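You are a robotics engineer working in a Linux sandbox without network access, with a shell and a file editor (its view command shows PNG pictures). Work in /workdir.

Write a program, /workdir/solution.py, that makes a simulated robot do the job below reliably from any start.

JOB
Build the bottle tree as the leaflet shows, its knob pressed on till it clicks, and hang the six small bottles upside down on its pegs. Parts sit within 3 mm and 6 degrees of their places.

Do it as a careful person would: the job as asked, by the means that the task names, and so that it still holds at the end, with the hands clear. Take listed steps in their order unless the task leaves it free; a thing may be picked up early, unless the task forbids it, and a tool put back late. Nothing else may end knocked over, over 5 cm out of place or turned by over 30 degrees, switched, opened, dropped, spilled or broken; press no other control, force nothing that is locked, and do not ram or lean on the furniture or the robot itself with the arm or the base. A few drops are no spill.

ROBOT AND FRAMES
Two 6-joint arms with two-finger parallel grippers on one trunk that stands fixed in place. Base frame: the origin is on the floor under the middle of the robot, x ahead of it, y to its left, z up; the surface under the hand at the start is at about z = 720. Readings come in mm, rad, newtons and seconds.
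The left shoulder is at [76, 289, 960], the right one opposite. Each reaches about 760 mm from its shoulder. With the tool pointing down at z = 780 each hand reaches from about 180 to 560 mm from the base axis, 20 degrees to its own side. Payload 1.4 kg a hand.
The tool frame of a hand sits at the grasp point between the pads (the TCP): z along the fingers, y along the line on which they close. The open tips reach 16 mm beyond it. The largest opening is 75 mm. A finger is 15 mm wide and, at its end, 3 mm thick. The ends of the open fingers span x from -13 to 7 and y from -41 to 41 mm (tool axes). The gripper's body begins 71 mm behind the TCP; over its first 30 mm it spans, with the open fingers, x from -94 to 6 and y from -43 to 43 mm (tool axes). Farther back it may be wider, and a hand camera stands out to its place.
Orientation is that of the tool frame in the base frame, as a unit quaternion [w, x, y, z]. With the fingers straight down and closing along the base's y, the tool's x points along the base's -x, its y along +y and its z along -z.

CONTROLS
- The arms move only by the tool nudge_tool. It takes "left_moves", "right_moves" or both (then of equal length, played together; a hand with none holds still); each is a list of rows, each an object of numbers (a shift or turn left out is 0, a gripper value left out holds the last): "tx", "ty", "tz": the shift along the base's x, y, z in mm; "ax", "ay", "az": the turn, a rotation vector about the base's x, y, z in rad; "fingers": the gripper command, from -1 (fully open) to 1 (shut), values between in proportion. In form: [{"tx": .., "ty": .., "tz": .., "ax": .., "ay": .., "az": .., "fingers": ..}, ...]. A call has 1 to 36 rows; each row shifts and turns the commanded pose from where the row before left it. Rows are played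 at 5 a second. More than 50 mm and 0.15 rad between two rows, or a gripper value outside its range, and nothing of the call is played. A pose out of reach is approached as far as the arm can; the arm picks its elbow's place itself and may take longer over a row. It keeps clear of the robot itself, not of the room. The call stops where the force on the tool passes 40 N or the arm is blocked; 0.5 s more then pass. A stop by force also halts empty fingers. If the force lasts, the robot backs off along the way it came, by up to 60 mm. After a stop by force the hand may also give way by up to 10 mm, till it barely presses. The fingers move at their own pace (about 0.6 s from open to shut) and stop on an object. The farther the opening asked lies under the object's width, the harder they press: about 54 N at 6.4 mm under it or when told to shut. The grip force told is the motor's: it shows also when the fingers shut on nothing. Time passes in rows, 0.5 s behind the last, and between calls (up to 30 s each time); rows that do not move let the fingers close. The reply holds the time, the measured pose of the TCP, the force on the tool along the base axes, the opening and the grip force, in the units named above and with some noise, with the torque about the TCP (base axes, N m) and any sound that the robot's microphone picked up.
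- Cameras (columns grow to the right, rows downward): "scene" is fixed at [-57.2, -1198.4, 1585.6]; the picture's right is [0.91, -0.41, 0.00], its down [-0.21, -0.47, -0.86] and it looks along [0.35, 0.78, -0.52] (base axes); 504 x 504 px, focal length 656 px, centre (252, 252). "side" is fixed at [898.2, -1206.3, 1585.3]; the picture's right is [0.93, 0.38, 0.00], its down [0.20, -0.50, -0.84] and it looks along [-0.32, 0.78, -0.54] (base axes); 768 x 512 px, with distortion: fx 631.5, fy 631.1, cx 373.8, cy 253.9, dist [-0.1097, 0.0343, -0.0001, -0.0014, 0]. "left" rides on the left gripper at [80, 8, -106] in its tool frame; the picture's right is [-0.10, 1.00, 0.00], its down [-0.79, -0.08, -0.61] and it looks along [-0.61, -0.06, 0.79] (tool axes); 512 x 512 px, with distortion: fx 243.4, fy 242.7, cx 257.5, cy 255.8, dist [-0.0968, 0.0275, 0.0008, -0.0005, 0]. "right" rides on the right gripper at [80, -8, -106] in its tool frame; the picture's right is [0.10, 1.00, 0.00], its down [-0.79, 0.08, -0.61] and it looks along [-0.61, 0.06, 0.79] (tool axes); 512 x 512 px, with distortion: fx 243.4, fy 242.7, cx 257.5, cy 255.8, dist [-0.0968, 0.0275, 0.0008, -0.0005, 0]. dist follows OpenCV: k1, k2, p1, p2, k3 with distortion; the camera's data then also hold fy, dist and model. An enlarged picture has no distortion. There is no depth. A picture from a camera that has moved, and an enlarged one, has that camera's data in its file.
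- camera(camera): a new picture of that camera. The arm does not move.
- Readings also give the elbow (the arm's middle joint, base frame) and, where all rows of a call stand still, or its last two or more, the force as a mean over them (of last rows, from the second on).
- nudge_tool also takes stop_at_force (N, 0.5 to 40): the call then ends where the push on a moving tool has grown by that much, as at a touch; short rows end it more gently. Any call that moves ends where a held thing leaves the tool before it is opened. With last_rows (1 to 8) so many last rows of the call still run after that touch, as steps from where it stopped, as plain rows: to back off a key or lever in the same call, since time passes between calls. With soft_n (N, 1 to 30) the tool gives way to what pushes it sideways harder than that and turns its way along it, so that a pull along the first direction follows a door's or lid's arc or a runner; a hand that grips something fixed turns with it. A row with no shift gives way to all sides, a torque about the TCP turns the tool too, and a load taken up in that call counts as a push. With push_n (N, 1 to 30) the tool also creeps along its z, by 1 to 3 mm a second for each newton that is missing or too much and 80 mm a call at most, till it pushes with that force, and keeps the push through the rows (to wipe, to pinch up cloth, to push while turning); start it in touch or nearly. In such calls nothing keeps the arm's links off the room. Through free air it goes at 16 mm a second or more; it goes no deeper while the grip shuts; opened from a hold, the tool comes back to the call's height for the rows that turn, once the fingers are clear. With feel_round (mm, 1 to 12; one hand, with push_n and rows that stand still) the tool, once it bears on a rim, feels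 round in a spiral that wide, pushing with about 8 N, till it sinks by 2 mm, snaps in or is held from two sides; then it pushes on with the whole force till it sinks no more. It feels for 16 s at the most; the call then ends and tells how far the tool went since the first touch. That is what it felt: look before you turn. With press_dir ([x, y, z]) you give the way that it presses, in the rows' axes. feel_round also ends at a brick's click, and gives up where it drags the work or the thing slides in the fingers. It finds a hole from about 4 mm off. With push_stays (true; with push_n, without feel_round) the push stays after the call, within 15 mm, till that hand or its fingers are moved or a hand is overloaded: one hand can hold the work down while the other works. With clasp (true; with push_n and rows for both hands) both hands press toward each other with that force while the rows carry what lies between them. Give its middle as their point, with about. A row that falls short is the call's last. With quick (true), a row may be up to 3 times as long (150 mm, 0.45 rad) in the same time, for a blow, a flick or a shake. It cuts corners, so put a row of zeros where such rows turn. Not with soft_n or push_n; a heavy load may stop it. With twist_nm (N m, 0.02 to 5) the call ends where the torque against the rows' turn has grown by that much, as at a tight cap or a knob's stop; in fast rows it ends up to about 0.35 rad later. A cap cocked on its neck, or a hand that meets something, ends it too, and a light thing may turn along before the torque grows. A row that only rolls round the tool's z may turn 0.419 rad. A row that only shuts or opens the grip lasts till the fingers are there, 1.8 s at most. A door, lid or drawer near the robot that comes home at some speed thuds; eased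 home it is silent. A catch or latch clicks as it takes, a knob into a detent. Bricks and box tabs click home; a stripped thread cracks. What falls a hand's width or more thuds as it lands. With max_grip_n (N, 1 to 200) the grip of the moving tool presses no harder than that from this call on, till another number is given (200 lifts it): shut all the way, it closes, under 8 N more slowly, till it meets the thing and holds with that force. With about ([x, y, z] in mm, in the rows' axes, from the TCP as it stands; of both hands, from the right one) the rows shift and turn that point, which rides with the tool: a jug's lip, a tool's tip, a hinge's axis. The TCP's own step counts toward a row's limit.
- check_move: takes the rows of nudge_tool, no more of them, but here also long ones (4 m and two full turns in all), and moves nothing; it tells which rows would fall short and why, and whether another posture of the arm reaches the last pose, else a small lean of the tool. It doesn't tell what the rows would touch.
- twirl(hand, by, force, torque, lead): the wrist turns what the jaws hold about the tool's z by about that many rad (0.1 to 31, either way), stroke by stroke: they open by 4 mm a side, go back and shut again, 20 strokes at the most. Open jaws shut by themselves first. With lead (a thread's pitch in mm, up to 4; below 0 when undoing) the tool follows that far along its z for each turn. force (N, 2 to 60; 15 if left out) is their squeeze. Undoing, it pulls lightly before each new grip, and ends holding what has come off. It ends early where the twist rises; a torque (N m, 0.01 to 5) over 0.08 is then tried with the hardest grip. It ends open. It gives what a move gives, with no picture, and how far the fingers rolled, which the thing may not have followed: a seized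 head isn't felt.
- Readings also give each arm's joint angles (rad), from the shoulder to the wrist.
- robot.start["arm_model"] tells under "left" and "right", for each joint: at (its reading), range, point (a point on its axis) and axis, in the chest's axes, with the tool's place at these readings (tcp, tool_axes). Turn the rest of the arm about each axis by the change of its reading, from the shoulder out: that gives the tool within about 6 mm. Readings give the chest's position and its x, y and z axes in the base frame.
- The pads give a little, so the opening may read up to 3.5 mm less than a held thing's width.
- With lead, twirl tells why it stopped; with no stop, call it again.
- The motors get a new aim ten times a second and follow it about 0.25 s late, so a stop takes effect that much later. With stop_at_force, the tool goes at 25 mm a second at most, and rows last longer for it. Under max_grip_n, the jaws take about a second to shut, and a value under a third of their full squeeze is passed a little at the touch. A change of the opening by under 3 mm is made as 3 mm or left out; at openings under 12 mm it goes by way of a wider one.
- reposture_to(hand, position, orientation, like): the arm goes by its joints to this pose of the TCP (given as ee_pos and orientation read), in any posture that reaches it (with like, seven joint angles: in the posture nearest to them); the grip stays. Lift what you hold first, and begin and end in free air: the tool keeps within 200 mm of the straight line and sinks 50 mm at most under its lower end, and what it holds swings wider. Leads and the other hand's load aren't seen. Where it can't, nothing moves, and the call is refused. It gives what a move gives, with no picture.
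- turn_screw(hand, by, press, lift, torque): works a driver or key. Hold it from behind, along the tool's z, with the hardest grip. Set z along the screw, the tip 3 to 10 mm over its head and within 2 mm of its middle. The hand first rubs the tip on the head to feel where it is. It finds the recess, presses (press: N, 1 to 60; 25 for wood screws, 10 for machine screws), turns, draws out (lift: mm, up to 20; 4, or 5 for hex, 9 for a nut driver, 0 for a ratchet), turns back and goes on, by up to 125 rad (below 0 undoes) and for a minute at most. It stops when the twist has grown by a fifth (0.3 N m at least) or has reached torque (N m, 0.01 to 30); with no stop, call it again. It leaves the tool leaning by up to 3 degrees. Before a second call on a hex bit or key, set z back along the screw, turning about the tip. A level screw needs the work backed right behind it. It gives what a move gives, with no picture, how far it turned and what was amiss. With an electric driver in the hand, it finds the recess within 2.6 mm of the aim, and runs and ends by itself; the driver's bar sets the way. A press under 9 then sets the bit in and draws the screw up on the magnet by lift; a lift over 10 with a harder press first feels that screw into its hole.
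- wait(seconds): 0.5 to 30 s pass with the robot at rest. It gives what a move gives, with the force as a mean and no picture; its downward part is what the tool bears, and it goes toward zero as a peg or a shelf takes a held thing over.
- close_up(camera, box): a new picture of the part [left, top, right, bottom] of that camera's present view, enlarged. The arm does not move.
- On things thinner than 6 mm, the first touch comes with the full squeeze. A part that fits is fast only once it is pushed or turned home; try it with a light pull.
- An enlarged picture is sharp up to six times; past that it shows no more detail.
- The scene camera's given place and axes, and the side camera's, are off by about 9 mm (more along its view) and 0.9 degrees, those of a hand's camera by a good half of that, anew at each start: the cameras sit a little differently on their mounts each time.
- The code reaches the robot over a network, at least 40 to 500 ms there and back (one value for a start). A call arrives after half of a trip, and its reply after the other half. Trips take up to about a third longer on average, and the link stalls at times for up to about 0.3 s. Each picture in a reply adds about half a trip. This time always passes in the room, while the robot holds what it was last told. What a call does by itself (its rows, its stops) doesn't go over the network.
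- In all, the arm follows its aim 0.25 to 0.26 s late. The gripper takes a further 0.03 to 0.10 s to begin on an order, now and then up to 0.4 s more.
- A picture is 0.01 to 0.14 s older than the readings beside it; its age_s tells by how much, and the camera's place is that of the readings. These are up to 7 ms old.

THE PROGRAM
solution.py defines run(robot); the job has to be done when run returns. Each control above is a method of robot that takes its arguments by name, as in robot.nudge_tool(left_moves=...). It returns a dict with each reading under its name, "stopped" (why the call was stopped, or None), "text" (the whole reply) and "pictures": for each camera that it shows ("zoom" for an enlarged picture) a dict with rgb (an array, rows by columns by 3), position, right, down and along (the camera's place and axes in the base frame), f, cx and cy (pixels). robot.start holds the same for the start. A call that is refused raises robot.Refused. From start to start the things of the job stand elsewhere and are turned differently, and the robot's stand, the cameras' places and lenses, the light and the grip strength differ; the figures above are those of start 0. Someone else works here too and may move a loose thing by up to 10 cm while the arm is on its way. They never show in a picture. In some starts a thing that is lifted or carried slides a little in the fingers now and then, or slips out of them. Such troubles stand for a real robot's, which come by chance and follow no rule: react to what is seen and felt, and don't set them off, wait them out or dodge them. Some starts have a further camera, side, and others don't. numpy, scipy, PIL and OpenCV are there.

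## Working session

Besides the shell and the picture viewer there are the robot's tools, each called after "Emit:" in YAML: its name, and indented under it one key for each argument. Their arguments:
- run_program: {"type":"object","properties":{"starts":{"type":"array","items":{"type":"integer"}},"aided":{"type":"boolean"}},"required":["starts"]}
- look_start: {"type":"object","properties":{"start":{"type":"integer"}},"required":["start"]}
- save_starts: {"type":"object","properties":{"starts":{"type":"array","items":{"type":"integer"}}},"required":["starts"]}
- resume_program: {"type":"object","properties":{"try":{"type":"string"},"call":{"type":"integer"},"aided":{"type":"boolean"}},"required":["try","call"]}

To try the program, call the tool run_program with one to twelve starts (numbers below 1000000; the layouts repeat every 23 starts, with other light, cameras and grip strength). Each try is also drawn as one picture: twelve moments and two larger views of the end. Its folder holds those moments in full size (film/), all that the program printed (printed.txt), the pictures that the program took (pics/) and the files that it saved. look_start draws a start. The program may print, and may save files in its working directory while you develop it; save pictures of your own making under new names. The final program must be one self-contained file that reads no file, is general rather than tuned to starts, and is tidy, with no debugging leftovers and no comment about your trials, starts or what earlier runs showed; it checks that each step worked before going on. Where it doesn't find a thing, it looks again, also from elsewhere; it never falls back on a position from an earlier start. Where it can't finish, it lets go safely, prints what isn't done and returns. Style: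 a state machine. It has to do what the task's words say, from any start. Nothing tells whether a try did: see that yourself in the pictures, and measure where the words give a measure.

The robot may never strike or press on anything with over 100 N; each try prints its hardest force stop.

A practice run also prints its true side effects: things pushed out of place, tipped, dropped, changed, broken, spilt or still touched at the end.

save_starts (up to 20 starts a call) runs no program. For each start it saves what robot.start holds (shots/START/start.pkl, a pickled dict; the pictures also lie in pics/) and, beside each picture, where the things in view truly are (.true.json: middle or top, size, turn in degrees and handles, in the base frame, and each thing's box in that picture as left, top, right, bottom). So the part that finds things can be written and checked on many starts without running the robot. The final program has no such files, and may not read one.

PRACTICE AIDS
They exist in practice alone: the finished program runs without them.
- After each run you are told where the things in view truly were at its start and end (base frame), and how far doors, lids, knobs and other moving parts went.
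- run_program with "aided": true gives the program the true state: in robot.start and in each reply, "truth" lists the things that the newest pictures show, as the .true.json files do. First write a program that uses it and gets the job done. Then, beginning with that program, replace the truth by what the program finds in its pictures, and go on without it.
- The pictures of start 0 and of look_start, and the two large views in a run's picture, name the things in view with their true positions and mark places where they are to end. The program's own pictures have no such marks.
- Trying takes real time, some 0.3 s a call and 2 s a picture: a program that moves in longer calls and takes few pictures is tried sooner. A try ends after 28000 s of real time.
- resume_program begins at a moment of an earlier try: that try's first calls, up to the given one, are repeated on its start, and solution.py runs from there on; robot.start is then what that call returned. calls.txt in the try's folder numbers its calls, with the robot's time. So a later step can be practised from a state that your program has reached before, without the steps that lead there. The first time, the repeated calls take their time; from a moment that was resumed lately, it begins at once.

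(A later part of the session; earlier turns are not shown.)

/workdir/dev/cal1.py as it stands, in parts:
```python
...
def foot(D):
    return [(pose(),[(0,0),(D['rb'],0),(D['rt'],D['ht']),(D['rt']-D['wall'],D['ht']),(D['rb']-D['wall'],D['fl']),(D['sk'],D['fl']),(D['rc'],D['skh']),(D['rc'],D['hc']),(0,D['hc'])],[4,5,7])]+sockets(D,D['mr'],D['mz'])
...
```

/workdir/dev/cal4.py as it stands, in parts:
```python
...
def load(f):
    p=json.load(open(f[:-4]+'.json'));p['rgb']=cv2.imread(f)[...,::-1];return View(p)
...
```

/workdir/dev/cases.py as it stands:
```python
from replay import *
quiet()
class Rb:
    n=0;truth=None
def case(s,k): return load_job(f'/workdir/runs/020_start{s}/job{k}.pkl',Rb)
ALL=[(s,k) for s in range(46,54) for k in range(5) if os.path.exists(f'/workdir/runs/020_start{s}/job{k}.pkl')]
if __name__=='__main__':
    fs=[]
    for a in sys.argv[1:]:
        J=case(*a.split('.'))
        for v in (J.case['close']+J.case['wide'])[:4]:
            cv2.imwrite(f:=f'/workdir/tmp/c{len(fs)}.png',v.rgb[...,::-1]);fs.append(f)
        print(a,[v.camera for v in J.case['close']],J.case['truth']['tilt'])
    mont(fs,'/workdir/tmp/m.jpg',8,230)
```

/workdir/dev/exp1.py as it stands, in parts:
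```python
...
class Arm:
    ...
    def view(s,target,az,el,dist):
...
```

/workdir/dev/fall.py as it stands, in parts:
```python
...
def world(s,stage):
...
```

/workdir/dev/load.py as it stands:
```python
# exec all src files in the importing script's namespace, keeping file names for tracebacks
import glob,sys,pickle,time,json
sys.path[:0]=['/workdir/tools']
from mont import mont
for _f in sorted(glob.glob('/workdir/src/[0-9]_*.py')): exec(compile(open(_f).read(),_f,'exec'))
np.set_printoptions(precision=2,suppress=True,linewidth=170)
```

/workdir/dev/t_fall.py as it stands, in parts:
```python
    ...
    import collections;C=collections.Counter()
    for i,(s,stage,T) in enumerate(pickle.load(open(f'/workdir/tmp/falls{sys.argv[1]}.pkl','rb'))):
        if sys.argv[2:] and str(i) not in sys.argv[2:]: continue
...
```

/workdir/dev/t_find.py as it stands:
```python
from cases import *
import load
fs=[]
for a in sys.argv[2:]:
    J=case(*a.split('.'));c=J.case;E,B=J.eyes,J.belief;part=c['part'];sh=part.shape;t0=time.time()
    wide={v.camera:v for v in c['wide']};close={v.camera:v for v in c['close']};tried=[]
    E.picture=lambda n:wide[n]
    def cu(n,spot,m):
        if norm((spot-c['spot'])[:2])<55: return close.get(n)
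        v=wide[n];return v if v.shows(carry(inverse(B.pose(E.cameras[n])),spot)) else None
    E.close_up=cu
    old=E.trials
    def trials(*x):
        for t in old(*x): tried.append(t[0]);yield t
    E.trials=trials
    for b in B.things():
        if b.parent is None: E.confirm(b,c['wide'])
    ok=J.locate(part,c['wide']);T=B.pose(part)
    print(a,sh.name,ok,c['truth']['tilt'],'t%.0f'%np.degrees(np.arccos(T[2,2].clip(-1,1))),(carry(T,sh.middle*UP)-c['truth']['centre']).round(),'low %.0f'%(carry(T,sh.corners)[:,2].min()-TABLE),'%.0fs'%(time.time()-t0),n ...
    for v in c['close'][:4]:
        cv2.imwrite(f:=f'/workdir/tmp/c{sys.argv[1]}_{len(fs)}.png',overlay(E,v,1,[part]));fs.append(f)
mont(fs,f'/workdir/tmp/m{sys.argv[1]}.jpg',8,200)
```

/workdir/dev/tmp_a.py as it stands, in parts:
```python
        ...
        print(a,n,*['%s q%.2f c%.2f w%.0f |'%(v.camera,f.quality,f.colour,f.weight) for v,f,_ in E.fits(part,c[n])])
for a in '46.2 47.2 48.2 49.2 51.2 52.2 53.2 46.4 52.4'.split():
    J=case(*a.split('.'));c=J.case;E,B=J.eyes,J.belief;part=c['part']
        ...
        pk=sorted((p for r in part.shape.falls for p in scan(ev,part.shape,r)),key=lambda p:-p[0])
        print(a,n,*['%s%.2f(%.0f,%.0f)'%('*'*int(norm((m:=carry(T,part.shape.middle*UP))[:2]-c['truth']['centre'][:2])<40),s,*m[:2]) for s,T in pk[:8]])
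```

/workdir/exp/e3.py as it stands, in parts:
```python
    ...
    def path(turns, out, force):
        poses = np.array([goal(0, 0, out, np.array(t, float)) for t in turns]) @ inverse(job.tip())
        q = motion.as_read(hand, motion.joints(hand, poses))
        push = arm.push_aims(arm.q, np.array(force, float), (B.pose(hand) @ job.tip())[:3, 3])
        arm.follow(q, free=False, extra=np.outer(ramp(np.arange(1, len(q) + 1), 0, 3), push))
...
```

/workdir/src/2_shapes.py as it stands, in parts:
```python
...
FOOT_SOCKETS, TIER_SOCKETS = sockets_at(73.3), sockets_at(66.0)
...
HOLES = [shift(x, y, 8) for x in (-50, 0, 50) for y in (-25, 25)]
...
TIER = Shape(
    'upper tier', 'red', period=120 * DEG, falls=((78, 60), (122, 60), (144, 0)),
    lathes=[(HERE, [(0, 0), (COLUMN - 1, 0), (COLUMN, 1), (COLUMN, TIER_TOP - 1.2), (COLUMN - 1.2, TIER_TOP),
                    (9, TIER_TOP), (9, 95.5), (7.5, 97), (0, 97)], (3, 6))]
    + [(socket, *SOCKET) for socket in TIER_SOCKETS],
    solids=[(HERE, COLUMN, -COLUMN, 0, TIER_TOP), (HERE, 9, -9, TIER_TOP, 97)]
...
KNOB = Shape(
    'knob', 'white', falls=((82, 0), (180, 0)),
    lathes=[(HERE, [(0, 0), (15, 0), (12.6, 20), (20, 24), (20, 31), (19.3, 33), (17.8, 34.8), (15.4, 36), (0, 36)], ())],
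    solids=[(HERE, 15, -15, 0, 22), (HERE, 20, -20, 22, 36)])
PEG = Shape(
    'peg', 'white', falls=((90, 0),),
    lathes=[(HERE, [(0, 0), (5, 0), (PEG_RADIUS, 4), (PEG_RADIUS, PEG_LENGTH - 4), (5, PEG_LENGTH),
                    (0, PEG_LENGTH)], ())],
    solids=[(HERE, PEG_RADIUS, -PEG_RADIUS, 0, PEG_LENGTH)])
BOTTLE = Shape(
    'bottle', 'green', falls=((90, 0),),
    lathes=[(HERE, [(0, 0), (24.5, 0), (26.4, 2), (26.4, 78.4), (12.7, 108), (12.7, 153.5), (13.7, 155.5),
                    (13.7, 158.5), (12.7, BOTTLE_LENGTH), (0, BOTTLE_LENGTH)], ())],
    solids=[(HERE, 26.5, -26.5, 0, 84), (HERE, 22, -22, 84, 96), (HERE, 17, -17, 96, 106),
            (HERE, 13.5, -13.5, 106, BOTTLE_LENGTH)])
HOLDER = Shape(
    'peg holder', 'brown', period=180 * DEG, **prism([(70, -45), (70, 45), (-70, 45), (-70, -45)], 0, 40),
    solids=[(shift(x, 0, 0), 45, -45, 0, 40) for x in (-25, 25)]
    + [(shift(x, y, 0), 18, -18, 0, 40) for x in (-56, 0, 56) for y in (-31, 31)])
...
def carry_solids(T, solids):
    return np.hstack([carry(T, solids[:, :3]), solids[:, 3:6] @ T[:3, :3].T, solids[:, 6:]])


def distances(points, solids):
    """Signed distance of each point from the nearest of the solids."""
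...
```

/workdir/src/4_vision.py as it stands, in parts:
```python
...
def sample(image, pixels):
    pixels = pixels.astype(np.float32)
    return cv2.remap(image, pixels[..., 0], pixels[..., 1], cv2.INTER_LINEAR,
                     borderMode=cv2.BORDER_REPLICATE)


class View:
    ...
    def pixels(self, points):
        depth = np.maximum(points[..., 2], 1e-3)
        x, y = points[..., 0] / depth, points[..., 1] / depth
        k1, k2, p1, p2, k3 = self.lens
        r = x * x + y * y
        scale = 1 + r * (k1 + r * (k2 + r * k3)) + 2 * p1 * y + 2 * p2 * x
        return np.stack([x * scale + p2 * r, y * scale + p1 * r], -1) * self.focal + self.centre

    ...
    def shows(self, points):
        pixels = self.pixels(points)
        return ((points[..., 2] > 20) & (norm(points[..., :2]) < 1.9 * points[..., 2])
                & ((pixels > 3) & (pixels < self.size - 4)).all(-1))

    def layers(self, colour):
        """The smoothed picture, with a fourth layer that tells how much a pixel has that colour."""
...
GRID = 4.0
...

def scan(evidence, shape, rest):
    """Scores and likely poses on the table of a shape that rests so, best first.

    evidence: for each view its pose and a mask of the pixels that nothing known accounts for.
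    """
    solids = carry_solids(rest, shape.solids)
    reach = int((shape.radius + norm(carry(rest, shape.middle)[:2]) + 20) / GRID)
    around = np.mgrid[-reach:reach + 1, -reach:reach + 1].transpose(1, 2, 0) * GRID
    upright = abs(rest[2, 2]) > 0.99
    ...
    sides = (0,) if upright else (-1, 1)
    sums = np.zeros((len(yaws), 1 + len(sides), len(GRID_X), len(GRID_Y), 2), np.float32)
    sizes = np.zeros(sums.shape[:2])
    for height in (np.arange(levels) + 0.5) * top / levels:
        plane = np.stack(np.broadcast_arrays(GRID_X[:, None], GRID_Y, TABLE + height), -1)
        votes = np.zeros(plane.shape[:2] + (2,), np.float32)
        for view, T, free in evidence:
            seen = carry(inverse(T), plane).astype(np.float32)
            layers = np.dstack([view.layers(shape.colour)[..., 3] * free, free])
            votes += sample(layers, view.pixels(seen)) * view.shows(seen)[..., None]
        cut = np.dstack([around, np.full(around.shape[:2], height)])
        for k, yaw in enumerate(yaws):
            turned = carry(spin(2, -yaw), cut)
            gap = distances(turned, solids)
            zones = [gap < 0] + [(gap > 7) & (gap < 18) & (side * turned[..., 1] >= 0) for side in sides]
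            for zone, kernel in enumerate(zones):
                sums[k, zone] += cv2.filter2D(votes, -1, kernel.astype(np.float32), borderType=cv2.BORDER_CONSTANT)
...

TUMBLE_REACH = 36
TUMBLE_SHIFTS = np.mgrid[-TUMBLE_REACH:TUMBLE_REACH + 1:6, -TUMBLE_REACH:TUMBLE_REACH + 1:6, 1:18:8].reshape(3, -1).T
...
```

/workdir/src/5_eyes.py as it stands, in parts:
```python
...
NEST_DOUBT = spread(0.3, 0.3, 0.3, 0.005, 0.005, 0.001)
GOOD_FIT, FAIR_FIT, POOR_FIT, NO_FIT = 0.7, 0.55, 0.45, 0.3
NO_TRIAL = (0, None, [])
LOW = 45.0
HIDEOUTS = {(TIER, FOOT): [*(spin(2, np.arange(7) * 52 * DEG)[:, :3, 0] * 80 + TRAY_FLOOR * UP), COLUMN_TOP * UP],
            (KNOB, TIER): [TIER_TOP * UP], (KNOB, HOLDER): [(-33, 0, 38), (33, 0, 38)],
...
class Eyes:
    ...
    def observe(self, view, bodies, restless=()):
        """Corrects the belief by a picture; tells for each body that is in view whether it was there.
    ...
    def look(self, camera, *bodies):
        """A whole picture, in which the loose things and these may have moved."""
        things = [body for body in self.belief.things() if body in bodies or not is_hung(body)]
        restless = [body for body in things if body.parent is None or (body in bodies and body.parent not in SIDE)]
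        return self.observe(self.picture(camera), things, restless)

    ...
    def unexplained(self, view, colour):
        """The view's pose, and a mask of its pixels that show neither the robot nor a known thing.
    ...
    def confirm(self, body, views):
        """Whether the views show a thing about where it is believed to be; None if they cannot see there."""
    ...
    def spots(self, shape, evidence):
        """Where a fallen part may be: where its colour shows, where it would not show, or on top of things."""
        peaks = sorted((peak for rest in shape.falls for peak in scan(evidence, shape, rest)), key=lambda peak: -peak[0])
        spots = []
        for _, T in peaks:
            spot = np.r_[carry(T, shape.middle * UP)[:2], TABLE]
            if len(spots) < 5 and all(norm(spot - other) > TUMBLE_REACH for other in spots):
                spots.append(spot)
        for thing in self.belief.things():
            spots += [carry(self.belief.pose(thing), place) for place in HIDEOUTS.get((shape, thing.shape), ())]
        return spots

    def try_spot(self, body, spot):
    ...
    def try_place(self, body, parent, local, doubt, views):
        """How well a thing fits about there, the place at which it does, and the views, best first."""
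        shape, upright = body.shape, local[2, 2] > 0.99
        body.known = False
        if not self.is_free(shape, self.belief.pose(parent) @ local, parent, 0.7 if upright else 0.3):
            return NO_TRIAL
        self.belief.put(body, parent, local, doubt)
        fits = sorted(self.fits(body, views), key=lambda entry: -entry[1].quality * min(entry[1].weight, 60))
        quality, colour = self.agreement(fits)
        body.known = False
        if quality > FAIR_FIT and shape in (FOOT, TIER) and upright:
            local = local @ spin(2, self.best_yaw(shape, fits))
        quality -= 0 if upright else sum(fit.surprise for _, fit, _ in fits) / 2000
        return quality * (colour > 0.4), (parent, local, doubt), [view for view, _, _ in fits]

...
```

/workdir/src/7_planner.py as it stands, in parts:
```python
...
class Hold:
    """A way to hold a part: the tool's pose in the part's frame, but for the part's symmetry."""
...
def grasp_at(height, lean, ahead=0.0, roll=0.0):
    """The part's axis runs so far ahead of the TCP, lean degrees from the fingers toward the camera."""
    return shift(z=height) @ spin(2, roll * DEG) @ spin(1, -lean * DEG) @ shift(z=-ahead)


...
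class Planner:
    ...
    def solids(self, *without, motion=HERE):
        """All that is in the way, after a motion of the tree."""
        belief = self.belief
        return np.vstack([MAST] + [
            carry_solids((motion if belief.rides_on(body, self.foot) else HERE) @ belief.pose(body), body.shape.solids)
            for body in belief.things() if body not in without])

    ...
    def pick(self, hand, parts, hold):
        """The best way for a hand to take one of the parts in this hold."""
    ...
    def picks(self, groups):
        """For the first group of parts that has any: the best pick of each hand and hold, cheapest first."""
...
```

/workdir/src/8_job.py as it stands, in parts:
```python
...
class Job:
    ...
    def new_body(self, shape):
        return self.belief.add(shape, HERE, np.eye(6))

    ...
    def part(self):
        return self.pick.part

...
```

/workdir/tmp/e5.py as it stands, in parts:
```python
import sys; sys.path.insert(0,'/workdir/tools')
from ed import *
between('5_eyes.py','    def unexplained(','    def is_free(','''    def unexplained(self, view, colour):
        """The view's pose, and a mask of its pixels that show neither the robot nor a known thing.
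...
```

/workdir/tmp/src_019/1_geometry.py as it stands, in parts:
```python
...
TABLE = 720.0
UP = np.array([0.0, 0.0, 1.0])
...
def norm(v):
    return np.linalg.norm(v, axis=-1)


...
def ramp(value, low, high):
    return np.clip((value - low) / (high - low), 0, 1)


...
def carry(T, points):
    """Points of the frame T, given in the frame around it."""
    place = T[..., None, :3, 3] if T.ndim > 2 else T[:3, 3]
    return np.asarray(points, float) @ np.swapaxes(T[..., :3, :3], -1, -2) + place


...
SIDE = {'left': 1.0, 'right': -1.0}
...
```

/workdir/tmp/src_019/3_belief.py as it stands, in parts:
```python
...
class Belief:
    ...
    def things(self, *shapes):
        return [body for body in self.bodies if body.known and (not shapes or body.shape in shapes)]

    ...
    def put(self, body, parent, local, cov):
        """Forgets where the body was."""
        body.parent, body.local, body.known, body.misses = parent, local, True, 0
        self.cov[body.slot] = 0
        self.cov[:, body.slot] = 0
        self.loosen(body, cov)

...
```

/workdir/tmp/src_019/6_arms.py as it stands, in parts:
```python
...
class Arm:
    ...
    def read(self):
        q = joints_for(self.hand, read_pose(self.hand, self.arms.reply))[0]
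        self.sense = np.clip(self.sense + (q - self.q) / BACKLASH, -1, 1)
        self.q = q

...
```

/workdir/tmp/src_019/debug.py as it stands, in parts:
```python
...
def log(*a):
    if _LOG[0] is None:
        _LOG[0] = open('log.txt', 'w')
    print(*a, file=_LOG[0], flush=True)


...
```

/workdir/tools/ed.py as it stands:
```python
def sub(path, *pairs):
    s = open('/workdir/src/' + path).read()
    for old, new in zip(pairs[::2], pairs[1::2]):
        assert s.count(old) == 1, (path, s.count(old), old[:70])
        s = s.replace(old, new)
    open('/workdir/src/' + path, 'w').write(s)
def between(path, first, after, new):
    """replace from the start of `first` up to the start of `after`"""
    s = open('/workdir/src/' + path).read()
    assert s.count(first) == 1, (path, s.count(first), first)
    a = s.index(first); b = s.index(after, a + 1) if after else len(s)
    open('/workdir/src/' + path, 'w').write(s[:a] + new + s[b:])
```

```bash
cd /workdir/dev; export OMP_NUM_THREADS=1 OPENBLAS_NUM_THREADS=1; cat > tmp_b.py <<'EOF'
from cases import *
import load,inspect
src=open('/workdir/src/4_vision.py').read();src=src[src.index('def scan('):src.index('TUMBLE_REACH =')]
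old=src[src.index("            layers = np.dstack([view.layers(shape.colour)[..., 3] * free, free])"):src.index("        cut = ")]
V={
'hat':'''            px=view.pixels(seen);f=sample(free,px)*view.shows(seen)
            m=sample(view.layers(shape.colour),px)[...,3]
            k=int(shape.solids[:,6].max()*2.5/GRID+6)|1
            m=ramp(cv2.morphologyEx(m,cv2.MORPH_TOPHAT,cv2.getStructuringElement(cv2.MORPH_ELLIPSE,(k,k))),0.05,0.3)
            votes+=np.dstack([m*f,f])
''',
'log':'''            px=view.pixels(seen);f=sample(free,px)*view.shows(seen)
            l=sample(view.layers(shape.colour),px)[...,1:3].min(-1);m=np.log(np.maximum(l,0.45))
            k=int(shape.solids[:,6].max()*2.5/GRID+6)|1
            m=ramp(cv2.morphologyEx(m,cv2.MORPH_TOPHAT,cv2.getStructuringElement(cv2.MORPH_ELLIPSE,(k,k))),0.08,0.3)
            votes+=np.dstack([m*f,f])
''',}
exec(src.replace(old,V[sys.argv[1]]),load.__dict__)
for a in '46.2 47.2 48.2 49.2 51.2 52.2 53.2 46.4 52.4'.split():
    J=case(*a.split('.'));c=J.case;E,B=J.eyes,J.belief;part=c['part']
    for n in('first','wide'):
        for b in B.things():
            if b.parent is None: E.confirm(b,c[n])
        ev=[E.unexplained(v,'white') for v in c[n]]
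        pk=sorted((p for r in part.shape.falls for p in load.scan(ev,part.shape,r)),key=lambda p:-p[0])
        print(a,n,*['%s%.2f(%.0f,%.0f)'%('*'*int(norm((m:=carry(T,part.shape.middle*UP))[:2]-c['truth']['centre'][:2])<40),s,*m[:2]) for s,T in pk[:7]])
EOF
python tmp_b.py hat > ../tmp/o1.txt & python tmp_b.py log > ../tmp/o2.txt; wait; cat ../tmp/o1.txt; echo; cat ../tmp/o2.txt
```

```text
46.2 first 0.44(502,644) 0.33(762,236) 0.32(766,272) 0.29(286,-44) 0.27(442,-324) 0.26(290,-72) 0.26(442,-236)
46.2 wide *0.52(602,-268) 0.40(294,-84) 0.39(294,-116) 0.37(762,236) 0.36(766,276) 0.34(470,-260) 0.32(502,644)
47.2 first 0.42(794,200) 0.38(894,316) 0.36(302,-108) 0.36(298,-124) 0.34(398,-108) 0.32(794,4) 0.31(402,-132)
47.2 wide 0.44(798,216) 0.41(390,-256) 0.41(402,-124) 0.40(302,-116) 0.40(794,8) 0.38(298,-148) *0.28(450,76)
48.2 first *0.33(450,48) 0.29(274,-432) 0.28(774,84) 0.28(318,40) 0.26(766,48) 0.26(814,240) 0.25(318,-36)
48.2 wide *0.46(454,48) 0.34(322,48) 0.32(818,284) 0.31(822,308) 0.30(778,92) 0.30(342,-236) 0.28(346,-164)
49.2 first 0.46(266,292) 0.38(734,300) 0.32(738,92) 0.30(874,412) 0.26(574,-312) 0.25(730,348) *0.25(494,-92)
49.2 wide 0.42(734,304) 0.42(266,292) 0.39(402,-204) 0.38(742,92) *0.34(490,-92) 0.32(898,400) 0.27(562,-312)
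51.2 first 0.42(282,48) *0.36(570,188) 0.36(542,-280) 0.34(698,164) 0.33(294,-76) 0.33(694,140) 0.32(486,152)
51.2 wide 0.37(538,-268) 0.35(282,52) 0.35(678,400) 0.35(690,180) 0.34(490,156) 0.33(450,160) *0.33(578,196)
52.2 first *0.56(402,192) 0.39(686,448) 0.34(710,260) 0.32(662,-12) 0.27(842,140) 0.27(582,420) 0.27(862,144)
52.2 wide *0.51(398,192) 0.49(686,444) 0.37(714,248) 0.27(534,-92) 0.27(450,204) 0.24(662,-8) 0.23(314,400)
53.2 first 0.29(398,-176) 0.24(318,-524) 0.23(766,748) 0.22(318,-496) 0.22(682,356) 0.21(386,72) 0.21(798,520)
53.2 wide 0.34(678,356) 0.27(362,-164) 0.27(378,-576) 0.26(342,-680) 0.25(370,-596) 0.25(458,-236) 0.25(346,328)
46.4 first 0.39(398,-232) 0.37(398,-232) 0.33(298,-16) 0.32(762,76) 0.31(290,-32) 0.31(302,-172) 0.30(762,76)
46.4 wide 0.42(594,-120) 0.42(594,-120) *0.40(510,-136) *0.38(514,-140) 0.38(398,-236) 0.38(394,-240) 0.37(458,-272)
52.4 first *0.47(550,284) *0.42(550,292) 0.38(654,-44) 0.37(650,-44) 0.34(678,464) 0.34(490,-100) 0.33(682,92)
52.4 wide *0.56(550,288) *0.50(550,288) 0.37(702,252) 0.36(706,256) 0.35(678,456) 0.35(550,216) 0.35(490,-104)

46.2 first 0.44(502,644) 0.35(778,736) 0.34(718,740) 0.34(774,692) 0.32(722,688) 0.30(766,284) 0.29(762,232)
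46.2 wide *0.54(610,-264) 0.50(806,688) 0.42(294,-84) 0.40(802,732) 0.40(294,-112) 0.35(762,236) 0.34(766,280)
47.2 first 0.40(402,-104) 0.36(798,204) 0.36(894,316) *0.31(454,108) 0.30(794,4) 0.29(506,-212) 0.29(850,320)
47.2 wide 0.44(390,-256) 0.43(386,-272) 0.40(798,216) 0.39(302,-116) 0.37(298,-156) 0.35(798,-8) 0.29(798,256)
48.2 first *0.36(438,32) 0.27(818,280) 0.27(774,84) 0.25(766,48) 0.24(898,500) 0.24(274,-424) 0.21(898,232)
48.2 wide *0.43(446,40) 0.32(818,284) 0.31(822,308) 0.27(470,-344) 0.26(774,84) 0.24(274,-424) 0.23(262,-400)
49.2 first 0.44(270,276) *0.42(490,-96) 0.36(626,-308) 0.36(790,756) 0.34(734,300) 0.34(842,744) 0.33(846,720)
49.2 wide *0.48(490,-92) 0.43(270,272) 0.37(734,304) 0.36(398,-224) 0.33(742,92) 0.31(786,732) 0.31(790,708)
51.2 first 0.41(290,-44) 0.41(282,36) *0.40(566,184) 0.35(534,-256) 0.35(262,-620) 0.31(794,500) 0.30(698,160)
51.2 wide *0.43(570,188) 0.37(290,-48) 0.35(282,48) 0.34(678,408) 0.30(534,-252) 0.29(690,180) 0.28(258,-608)
52.2 first *0.52(406,192) 0.43(442,200) 0.39(686,448) 0.30(714,244) 0.29(446,388) 0.25(578,420) 0.25(662,-12)
52.2 wide 0.44(686,444) 0.42(446,204) *0.42(426,200) *0.41(406,196) 0.31(714,252) 0.27(538,-88) 0.25(550,-300)
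53.2 first 0.43(738,668) 0.41(734,692) 0.38(698,724) 0.34(702,680) 0.33(766,748) 0.29(850,56) 0.27(398,-176)
53.2 wide *0.33(398,-120) 0.30(678,360) 0.27(706,660) 0.26(766,756) 0.26(358,-172) 0.25(766,700) 0.25(342,-680)
46.4 first 0.38(454,-280) 0.38(450,-276) 0.38(402,-228) 0.37(406,-232) 0.35(290,-40) 0.34(286,-64) 0.34(286,-64)
46.4 wide *0.52(514,-140) *0.49(514,-136) 0.39(598,-116) 0.38(586,-116) 0.36(410,96) 0.35(394,-244) 0.34(410,96)
52.4 first 0.49(494,-96) 0.47(494,-100) *0.43(546,284) *0.39(550,292) 0.37(654,-48) 0.37(682,476) 0.36(478,-408)
52.4 wide 0.54(494,-96) 0.52(494,-96) *0.50(550,288) *0.43(550,292) 0.37(706,256) 0.35(706,252) 0.33(638,-36)
```

```bash
cd /workdir; python - <<'EOF'
import sys; sys.path.insert(0,'/workdir/tools')
from ed import *
sub('5_eyes.py',
"""        peaks = sorted((peak for rest in shape.falls for peak in scan(evidence, shape, rest)), key=lambda peak: -peak[0])
        spots = []
        for _, T in peaks:
            spot = np.r_[carry(T, shape.middle * UP)[:2], TABLE]
            if""","""        peaks = [(score, np.r_[carry(T, shape.middle * UP)[:2], TABLE])
                 for rest in shape.falls for score, T in scan(evidence, shape, rest)]
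        spots = []
        for _, spot in sorted(peaks, key=lambda peak: -peak[0] * (1 + (np.abs(peak[1] - WORK_MIDDLE) < WORK_HALF).all())):
            if""",
"LOW = 45.0\n","LOW, WORK_MIDDLE, WORK_HALF = 45.0, (490, 0, TABLE), (190, 520, 1)\n",
"return quality * (colour > 0.4), (parent","return quality * (colour > 0.4 or shape is PEG), (parent")
EOF
cd dev; cat > tmp_b.py <<'EOF'
from cases import *
for a in sys.argv[1:]:
    J=case(*a.split('.'));c=J.case;E,B=J.eyes,J.belief;part=c['part']
    wide={v.camera:v for v in c['wide']};close={v.camera:v for v in c['close']}
    E.picture=lambda n:wide[n];E.close_up=lambda n,*a:close.get(n)
    for p,h in zip(J.pegs,HOLES):
        if not p.known and p is not part or a.endswith('.0'): B.put(p,J.holder,h,NEST_DOUBT)
    for n in wide: E.look(n)
    o=''
    if not part.known:
        t=E.try_spot(part,np.r_[c['spot'][:2],TABLE]);o='true %.2f'%t[0]
        if t[1]: B.put(part,*t[1]);[E.observe(v,[part]) for v in t[2]]
    for sh in (PEG,KNOB):
        b=J.new_body(sh)
        for z in (0,38): o+=' %s %.2f'%(sh.name,E.try_spot(b,np.r_[c['spot'][:2],TABLE+z])[0])
    print(a,len(close),o,flush=True)
EOF
export OMP_NUM_THREADS=1 OPENBLAS_NUM_THREADS=1; python tmp_b.py 46.0 47.0 48.0 49.0 51.0 53.0 46.1 47.1 49.1 51.1 > ../tmp/o1.txt & python tmp_b.py 46.2 47.2 48.2 49.2 52.2 53.2 49.3 53.3 52.4 > ../tmp/o2.txt; wait; cat ../tmp/o1.txt ../tmp/o2.txt
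```

```text
46.0 2  peg 0.40 peg 0.84 knob 0.00 knob 0.00
47.0 2  peg 0.38 peg 0.33 knob 0.07 knob 0.24
48.0 3  peg 0.11 peg 0.32 knob 0.00 knob 0.00
49.0 2  peg 0.51 peg 0.46 knob 0.20 knob 0.20
51.0 2  peg 0.30 peg 0.73 knob 0.00 knob 0.00
53.0 2  peg 0.58 peg 0.51 knob 0.08 knob 0.23
46.1 4 true 0.92 peg 0.08 peg 0.19 knob 0.10 knob 0.00
47.1 2 true 0.79 peg 0.70 peg 0.54 knob 0.10 knob 0.23
49.1 4 true 0.82 peg 0.36 peg 0.31 knob 0.00 knob 0.00
51.1 4 true 0.65 peg 0.00 peg 0.32 knob 0.00 knob 0.00
46.2 4 true 0.93 peg 0.44 peg 0.48 knob 0.00 knob 0.18
47.2 4 true 0.95 peg 0.33 peg 0.36 knob 0.00 knob 0.00
48.2 4 true 0.95 peg 0.40 peg 0.41 knob 0.19 knob 0.00
49.2 4 true 0.95 peg 0.46 peg 0.37 knob 0.00 knob 0.00
52.2 2 true 0.85 peg 0.39 peg 0.82 knob 0.17 knob 0.11
53.2 2 true 0.92 peg 0.47 peg 0.48 knob 0.00 knob 0.00
49.3 4 true 0.83 peg 0.40 peg 0.30 knob 0.00 knob 0.21
53.3 4 true 0.84 peg 0.33 peg 0.23 knob 0.17 knob 0.15
52.4 4 true 0.81 peg 0.43 peg 0.32 knob 0.00 knob 0.16
```

```bash
cd /workdir; python - <<'EOF'
import sys; sys.path.insert(0,'/workdir/tools')
from ed import *
sub('5_eyes.py',
"""        quality -= 0 if upright else sum(fit.surprise for _, fit, _ in fits) / 2000
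        return""","""        if not upright:
            witnesses = sum(fit.quality > FAIR_FIT and fit.weight > 25 for _, fit, _ in fits)
            quality = quality * (witnesses > 1) - 0.1 * (shape is PEG) - sum(fit.surprise for _, fit, _ in fits) / 2000
        return""")
EOF
cd dev; export OMP_NUM_THREADS=1 OPENBLAS_NUM_THREADS=1; python tmp_b.py 46.0 49.0 51.0 53.0 47.1 51.1 > ../tmp/o1.txt & python tmp_b.py 49.2 52.2 53.2  52.4 > ../tmp/o2.txt; wait; cat ../tmp/o1.txt ../tmp/o2.txt; python t_find.py 1 46.3 46.4 47.3 47.1 48.1 52.3 53.2 49.2 51.1 52.4
```

```text
46.0 2  peg 0.00 peg 0.66 knob 0.00 knob 0.00
49.0 2  peg 0.00 peg 0.00 knob 0.00 knob 0.00
51.0 2  peg 0.00 peg 0.64 knob 0.00 knob 0.00
53.0 2  peg 0.00 peg 0.00 knob 0.00 knob 0.00
47.1 2 true 0.79 peg 0.60 peg 0.00 knob 0.00 knob 0.00
51.1 4 true 0.65 peg 0.00 peg 0.00 knob 0.00 knob 0.00
49.2 4 true 0.85 peg 0.00 peg 0.00 knob 0.00 knob 0.00
52.2 2 true 0.00 peg 0.00 peg 0.00 knob 0.00 knob 0.00
53.2 2 true 0.82 peg 0.00 peg 0.00 knob 0.00 knob 0.00
52.4 4 true 0.81 peg 0.00 peg 0.00 knob 0.00 knob 0.00
46.3 upper tier True 78 t78 [17. -7.  5.] low 0 25s [0.3 0.  0.  0.  0.  0.  0.  0.  0.8]
46.4 knob True 75 t75 [12. -0. -0.] low 5 5s [0.  0.3 0.3 0.2 0.3 0.  0.2 0.2 0.9]
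47.3 upper tier True 116 t116 [-4. -5.  5.] low 1 25s [0.3 0.1 0.3 0.3 0.2 0.  0.  0.  0.9]
47.1 bottle True 90 t91 [-11.  29.  17.] low 18 5s [0.5 0.  0.  0.  0.  0.4 0.2 0.  0.9]
48.1 bottle False 90 t136 [-345.  215. -707.] low -747 9s [0.  0.  0.1 0.  0.  0.  0.1 0.  0.  0.  0.  0.  0. ]
52.3 upper tier True 48 t48 [  5. -10.  -6.] low 7 24s [0.  0.  0.  0.  0.  0.  0.  0.  0.9]
53.2 peg True 78 t0 [-62. 288.  42.] low 8 2s [0.8]
49.2 peg True 90 t90 [-13.  -8.  -0.] low 6 6s [0.1 0.6 0.  0.  0.  0.  0.3 0.2 0.2 0.2 0.2 0.3 0.3 0.3 0.9]
51.1 bottle True 90 t89 [-4. -4.  0.] low -1 7s [0.  0.  0.2 0.2 0.  0.2 0.1 0.1 0.6 0.7]
52.4 knob True 75 t76 [4. 0. 0.] low -1 5s [0.5 0.3 0.2 0.2 0.2 0.3 0.3 0.2 0.8]
```

View /workdir/tmp/m1.jpg

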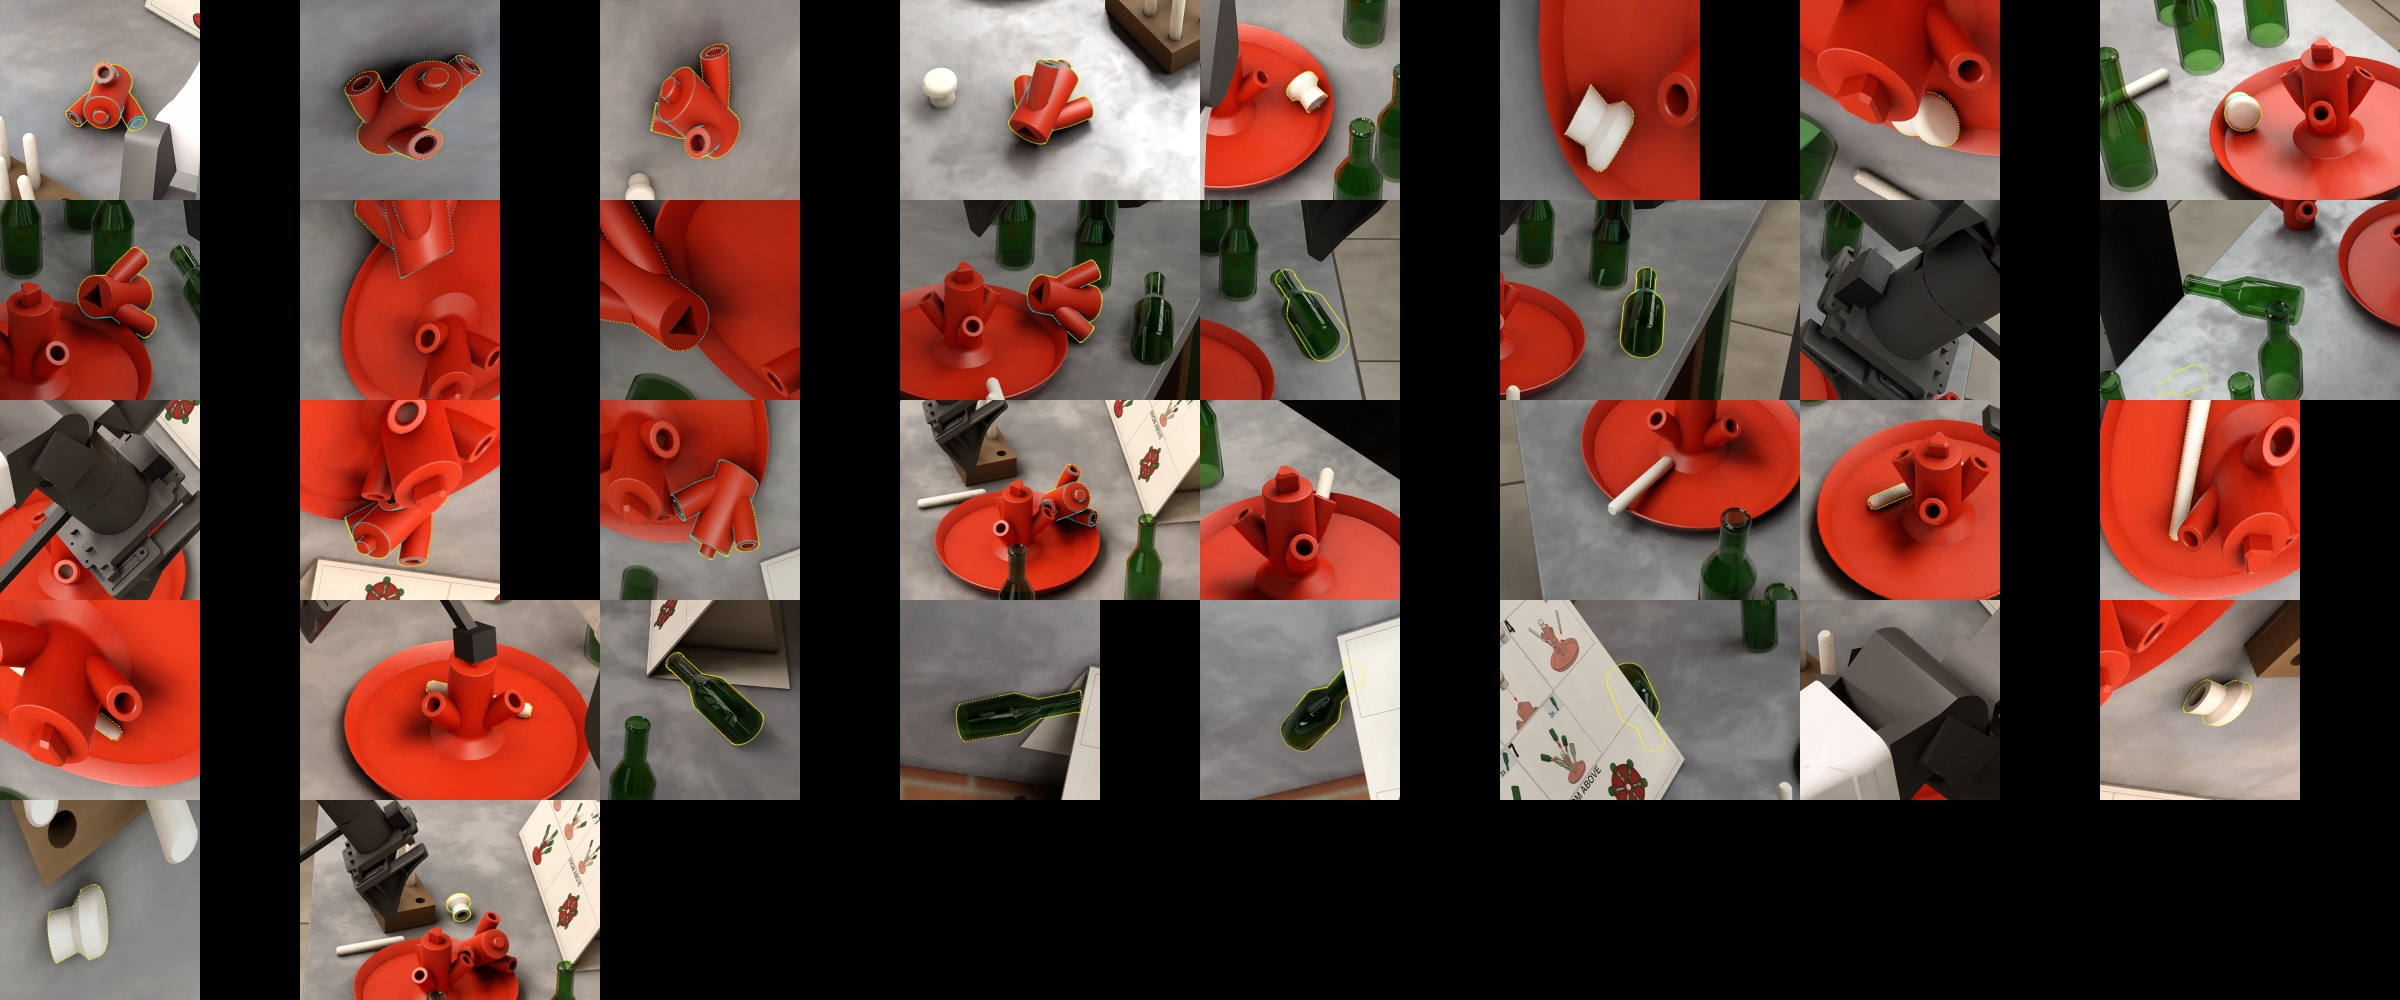

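```bash
cd /workdir; cd dev; cat > tmp_b.py <<'EOF'
from t_fall import *
LE=[l for l in range(-180,180,15)]
DENSE={PEG:[((h,l,a,o),Hold(grasp_at(h,l,a),15,o)) for h in(6,25,58,90,109) for l in LE for a,o in((10,27),)],
KNOB:[((h,l,a,o),Hold(grasp_at(h,l,a),w,o)) for h,w,o in((5,30,46),(28,40,52)) for l in LE for a in (9,)],
BOTTLE:[((h,l,a,o),Hold(grasp_at(h,l,a),w,o)) for h,w,o in((20,53,70),(65,53,70),(118,26,42),(148,26,42)) for l in LE for a in (8,)],
TIER:[((h,l,r),Hold(grasp_at(h,l,8,r),48,62)) for h in(10,78) for l in LE for r in range(0,120,15)]+[(('s',l,r),Hold(TIER_SOCKETS[0]@grasp_at(-7,l,7,r),27,41)) for l in LE[::2] if abs(l)>80 for r in range(0,360,30)]}
for i,(s,stage,T) in enumerate(pickle.load(open(f'/workdir/tmp/falls{sys.argv[1]}.pkl','rb'))):
    J,part=world(s,stage);J.belief.put(part,None,T,np.eye(6))
    try: J.planner.picks([[part]]);continue
    except Setback: pass
    m=carry(T,part.shape.middle*UP);d=m-J.foot.local[:3,3]
    ok=sorted([(c,h[0],k) for h in SIDE for k,hold in DENSE[part.shape] if (c:=J.planner.pick(h,[part],hold)[0])<1e9],key=lambda x:x[0])
    print(i,s,stage,part.shape.name,m.round(),'r%.0f az%.0f h%.0f up%.2f dir%.0f'%(norm(d[:2]),np.degrees(np.arctan2(d[1],d[0])),distances(m[None],carry_solids(J.holder.local,HOLDER.solids))[0],T[2,2],np.degrees(np.arctan2(T[1,2],T[0,2]))),len(ok),[x[1:] for x in ok[:3]],flush=True)
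EOF
export OMP_NUM_THREADS=1 OPENBLAS_NUM_THREADS=1; python tmp_b.py 0 > ../tmp/o1.txt 2>&1 & python tmp_b.py 1 > ../tmp/o2.txt 2>&1; wait; cat ../tmp/o1.txt ../tmp/o2.txt | sort -k4,4 | sed 's/[(),'"'"']//g'
```

```text
119 19 9 bottle [441. -97. 808.] r62 az-109 h280 up0.99 dir-109 3 [r 118 150 8 42 r 118 135 8 42 r 118 120 8 42]
125 20 10 bottle [ 332. -178.  747.] r220 az-160 h293 up-0.09 dir19 28 [r 65 -75 8 70 r 20 -90 8 70 r 20 -75 8 70]
125 20 9 bottle [ 586. -304.  746.] r208 az-77 h440 up-0.00 dir176 5 [r 20 120 8 70 r 148 135 8 42 r 148 90 8 42]
137 22 13 bottle [ 483. -162.  746.] r227 az-86 h438 up-0.00 dir35 13 [r 20 -75 8 70 r 65 -60 8 70 r 20 -60 8 70]
23 3 8 bottle [645.  -5. 746.] r163 az12 h309 up-0.00 dir-68 0 []
47 7 8 bottle [651. -88. 746.] r182 az-5 h357 up-0.00 dir54 4 [r 20 -45 8 70 l 148 105 8 42 l 118 120 8 42]
47 7 9 bottle [ 447. -230.  746.] r160 az-98 h366 up-0.00 dir-19 17 [r 148 -60 8 42 r 148 -75 8 42 r 118 -90 8 42]
5 0 11 bottle [ 634. -107.  746.] r208 az-10 h335 up-0.00 dir26 0 []
53 8 13 bottle [ 385. -292.  746.] r223 az-133 h351 up-0.00 dir29 16 [r 20 -90 8 70 r 65 -90 8 70 r 65 -75 8 70]
83 13 8 bottle [ 710. -219.  746.] r232 az-14 h372 up-0.00 dir164 2 [r 148 105 8 42 r 118 120 8 42]
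89 14 12 bottle [ 549. -213.  746.] r255 az-58 h413 up-0.00 dir46 15 [r 65 -75 8 70 r 20 -75 8 70 r 65 -60 8 70]
89 14 9 bottle [553. -15. 768.] r141 az-7 h225 up-0.01 dir1 4 [r 148 -60 8 42 r 118 -75 8 42 r 20 -75 8 70]
95 15 13 bottle [ 451. -225.  746.] r242 az-106 h430 up-0.00 dir32 14 [r 20 -75 8 70 r 20 -90 8 70 r 65 -60 8 70]
104 17 1 knob [427.  32. 743.] r81 az61 h111 up0.22 dir-173 2 [l 28 105 9 52 l 28 90 9 52]
110 18 1 knob [538.  98. 738.] r151 az100 h47 up0.22 dir-178 0 []
110 18 1 knob [638. 339. 738.] r395 az79 h150 up0.22 dir161 5 [l 28 135 9 52 l 28 150 9 52 l 5 135 9 46]
116 19 1 knob [487. 339. 738.] r378 az86 h25 up0.22 dir18 2 [l 28 -90 9 52 l 28 -105 9 52]
14 2 1 knob [585. 106. 738.] r152 az90 h101 up0.22 dir162 0 []
14 2 1 knob [693. 298. 738.] r361 az73 h148 up0.22 dir-179 0 []
2 0 1 knob [602. 112. 738.] r252 az46 h202 up0.22 dir-177 6 [l 28 135 9 52 l 28 150 9 52 l 28 120 9 52]
2 0 1 knob [628.  85. 738.] r253 az38 h232 up0.22 dir145 4 [l 28 150 9 52 l 28 135 9 52 l 5 150 9 46]
20 3 1 knob [430. -21. 743.] r58 az163 h213 up0.22 dir17 0 []
38 6 1 knob [468. 103. 743.] r55 az126 h130 up0.22 dir178 2 [l 28 150 9 52 r 28 150 9 52]
50 8 1 knob [564.  71. 738.] r201 az82 h88 up0.22 dir148 1 [r 28 -90 9 52]
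56 9 1 knob [423. 311. 738.] r155 az81 h64 up0.22 dir150 0 []
8 1 1 knob [ 587. -113.  743.] r70 az-55 h265 up0.22 dir-9 0 []
80 13 1 knob [508. 214. 738.] r377 az86 h26 up0.22 dir177 2 [l 5 105 9 46 l 5 120 9 46]
92 15 1 knob [491.  93. 743.] r89 az108 h112 up0.22 dir-111 2 [r 28 120 9 52 l 28 -90 9 52]
92 15 1 knob [601. 249. 738.] r254 az71 h24 up0.22 dir-49 0 []
98 16 1 knob [539. 333. 738.] r353 az80 h27 up0.22 dir-22 1 [l 28 -75 9 52]
10 1 4 peg [455.  96. 727.] r177 az121 h54 up0.00 dir13 5 [l 6 -90 10 27 l 25 -75 10 27 l 6 -75 10 27]
100 16 7 peg [532. 143. 727.] r166 az71 h49 up0.00 dir-40 0 []
106 17 4 peg [339. 121. 727.] r167 az107 h12 up0.00 dir-2 1 [l 109 -105 10 27]
111 18 3 peg [536.  26. 732.] r81 az110 h113 up0.00 dir-164 0 []
111 18 4 peg [460. 103. 727.] r185 az124 h28 up-0.00 dir11 0 []
112 18 5 peg [625.  92. 727.] r155 az67 h119 up0.00 dir144 0 []
117 19 2 peg [510. 186. 727.] r229 az78 h61 up-0.00 dir148 0 []
117 19 4 peg [441.  50. 743.] r91 az103 h129 up-0.21 dir-42 8 [l 6 -60 10 27 l 6 -45 10 27 l 58 -30 10 27]
118 19 3 peg [504. 256. 727.] r297 az82 h23 up-0.00 dir-134 0 []
123 20 2 peg [532. -46. 732.] r56 az98 h185 up-0.00 dir-176 0 []
130 21 5 peg [482.  56. 732.] r81 az120 h180 up0.00 dir50 0 []
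136 22 5 peg [379. 287. 727.] r240 az112 h9 up-0.00 dir96 0 []
16 2 5 peg [552.  -8. 733.] r51 az132 h188 up0.00 dir26 0 []
27 4 4 peg [311. 181. 767.] r241 az126 h7 up-0.00 dir178 1 [r 109 -90 10 27]
28 4 3 peg [452.  56. 732.] r70 az91 h122 up0.00 dir27 0 []
28 4 6 peg [324.  71. 727.] r155 az147 h70 up-0.00 dir-97 0 []
3 0 3 peg [387. 101. 727.] r177 az104 h25 up0.00 dir-128 2 [r 90 120 10 27 l 90 -75 10 27]
33 5 3 peg [473. 268. 767.] r268 az80 h7 up-0.00 dir-133 0 []
34 5 4 peg [433. 152. 727.] r148 az88 h57 up0.00 dir19 2 [l 90 -60 10 27 l 109 -60 10 27]
40 6 5 peg [491. 196. 727.] r138 az94 h52 up0.00 dir179 0 []
51 8 2 peg [484.  61. 727.] r196 az106 h26 up-0.00 dir-155 0 []
51 8 4 peg [505.  75. 727.] r205 az99 h39 up-0.00 dir-106 1 [l 109 -75 10 27]
52 8 2 peg [509.  63. 727.] r193 az98 h49 up0.00 dir107 0 []
52 8 5 peg [525. -50. 732.] r79 az99 h130 up-0.00 dir-147 0 []
57 9 2 peg [336. 296. 727.] r152 az114 h56 up0.00 dir-130 0 []
58 9 3 peg [323. 150. 732.] r75 az-174 h197 up0.00 dir127 0 []
58 9 4 peg [361. 225. 732.] r76 az119 h128 up0.00 dir3 0 []
63 10 3 peg [ 413. -140.  732.] r46 az-137 h230 up0.00 dir115 0 []
64 10 2 peg [ 353. -110.  732.] r94 az-179 h217 up0.00 dir-93 2 [l 58 -45 10 27 r 58 75 10 27]
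69 11 3 peg [613.  74. 727.] r163 az85 h66 up0.00 dir16 0 []
70 11 5 peg [556. -43. 732.] r62 az133 h148 up-0.00 dir-95 0 []
75 12 3 peg [539.  24. 742.] r83 az62 h153 up-0.19 dir-93 6 [l 58 -30 10 27 r 58 75 10 27 l 58 -45 10 27]
76 12 7 peg [513.  20. 732.] r71 az79 h137 up0.00 dir-152 0 []
81 13 2 peg [440. -32. 727.] r138 az109 h91 up0.00 dir-161 0 []
82 13 2 peg [483. -84. 732.] r78 az92 h145 up-0.00 dir-1 0 []
88 14 7 peg [424. 148. 727.] r146 az86 h47 up-0.00 dir178 3 [l 6 105 10 27 r 109 135 10 27 l 109 135 10 27]
9 1 2 peg [529.   9. 732.] r67 az106 h132 up-0.00 dir152 0 []
9 1 4 peg [601. -23. 736.] r63 az31 h188 up0.08 dir-179 0 []
93 15 2 peg [583.  39. 732.] r71 az26 h164 up-0.00 dir-103 0 []
94 15 3 peg [467.  65. 732.] r77 az132 h147 up0.00 dir-128 1 [l 109 -105 10 27]
94 15 3 peg [520. -46. 732.] r54 az-89 h244 up0.00 dir-149 0 []
99 16 3 peg [442.  70. 732.] r91 az113 h107 up0.00 dir-162 0 []
108 18 0 upper tier [551. 120. 758.] r171 az94 h41 up-0.53 dir-59 4 [l s -90 210 l 10 -60 75 r s 120 30]
109 18 0 upper tier [569. 125. 753.] r175 az88 h55 up0.21 dir147 1 [l s 150 330]
109 18 0 upper tier [615.  81. 764.] r140 az69 h116 up-0.18 dir-9 12 [l 10 -45 60 l 78 -30 60 l 10 -30 75]
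115 19 0 upper tier [490.  40. 764.] r83 az70 h150 up0.35 dir4 7 [l s -90 150 r 78 -90 60 l s -120 150]
25 4 0 upper tier [502.  91. 765.] r116 az65 h145 up0.03 dir13 17 [r 78 -45 60 r s -90 180 l s -90 150]
37 6 0 upper tier [539. 209. 761.] r156 az76 h59 up0.43 dir-24 1 [l s -120 210]
48 8 0 upper tier [552. -45. 764.] r84 az80 h144 up0.35 dir21 4 [r s -90 150 l s -90 150 r s -120 150]
48 8 0 upper tier [586. -16. 766.] r123 az66 h152 up-0.00 dir-61 2 [l s -90 210 l 78 -45 75]
6 1 0 upper tier [649. 116. 753.] r200 az59 h137 up0.21 dir-157 3 [l 78 150 0 l s -180 30 l s -180 210]
67 11 0 upper tier [687. 217. 753.] r318 az74 h141 up0.21 dir29 0 []
67 11 0 upper tier [692. 109. 758.] r218 az65 h130 up-0.53 dir-17 0 []
79 13 0 upper tier [622. -19. 753.] r198 az46 h175 up0.21 dir35 6 [r s -90 150 l s -90 150 r 10 -75 45]
84 14 0 upper tier [578. 217. 763.] r270 az52 h98 up-0.81 dir-25 14 [l 10 0 60 l 10 -15 60 l 10 -15 75]
```

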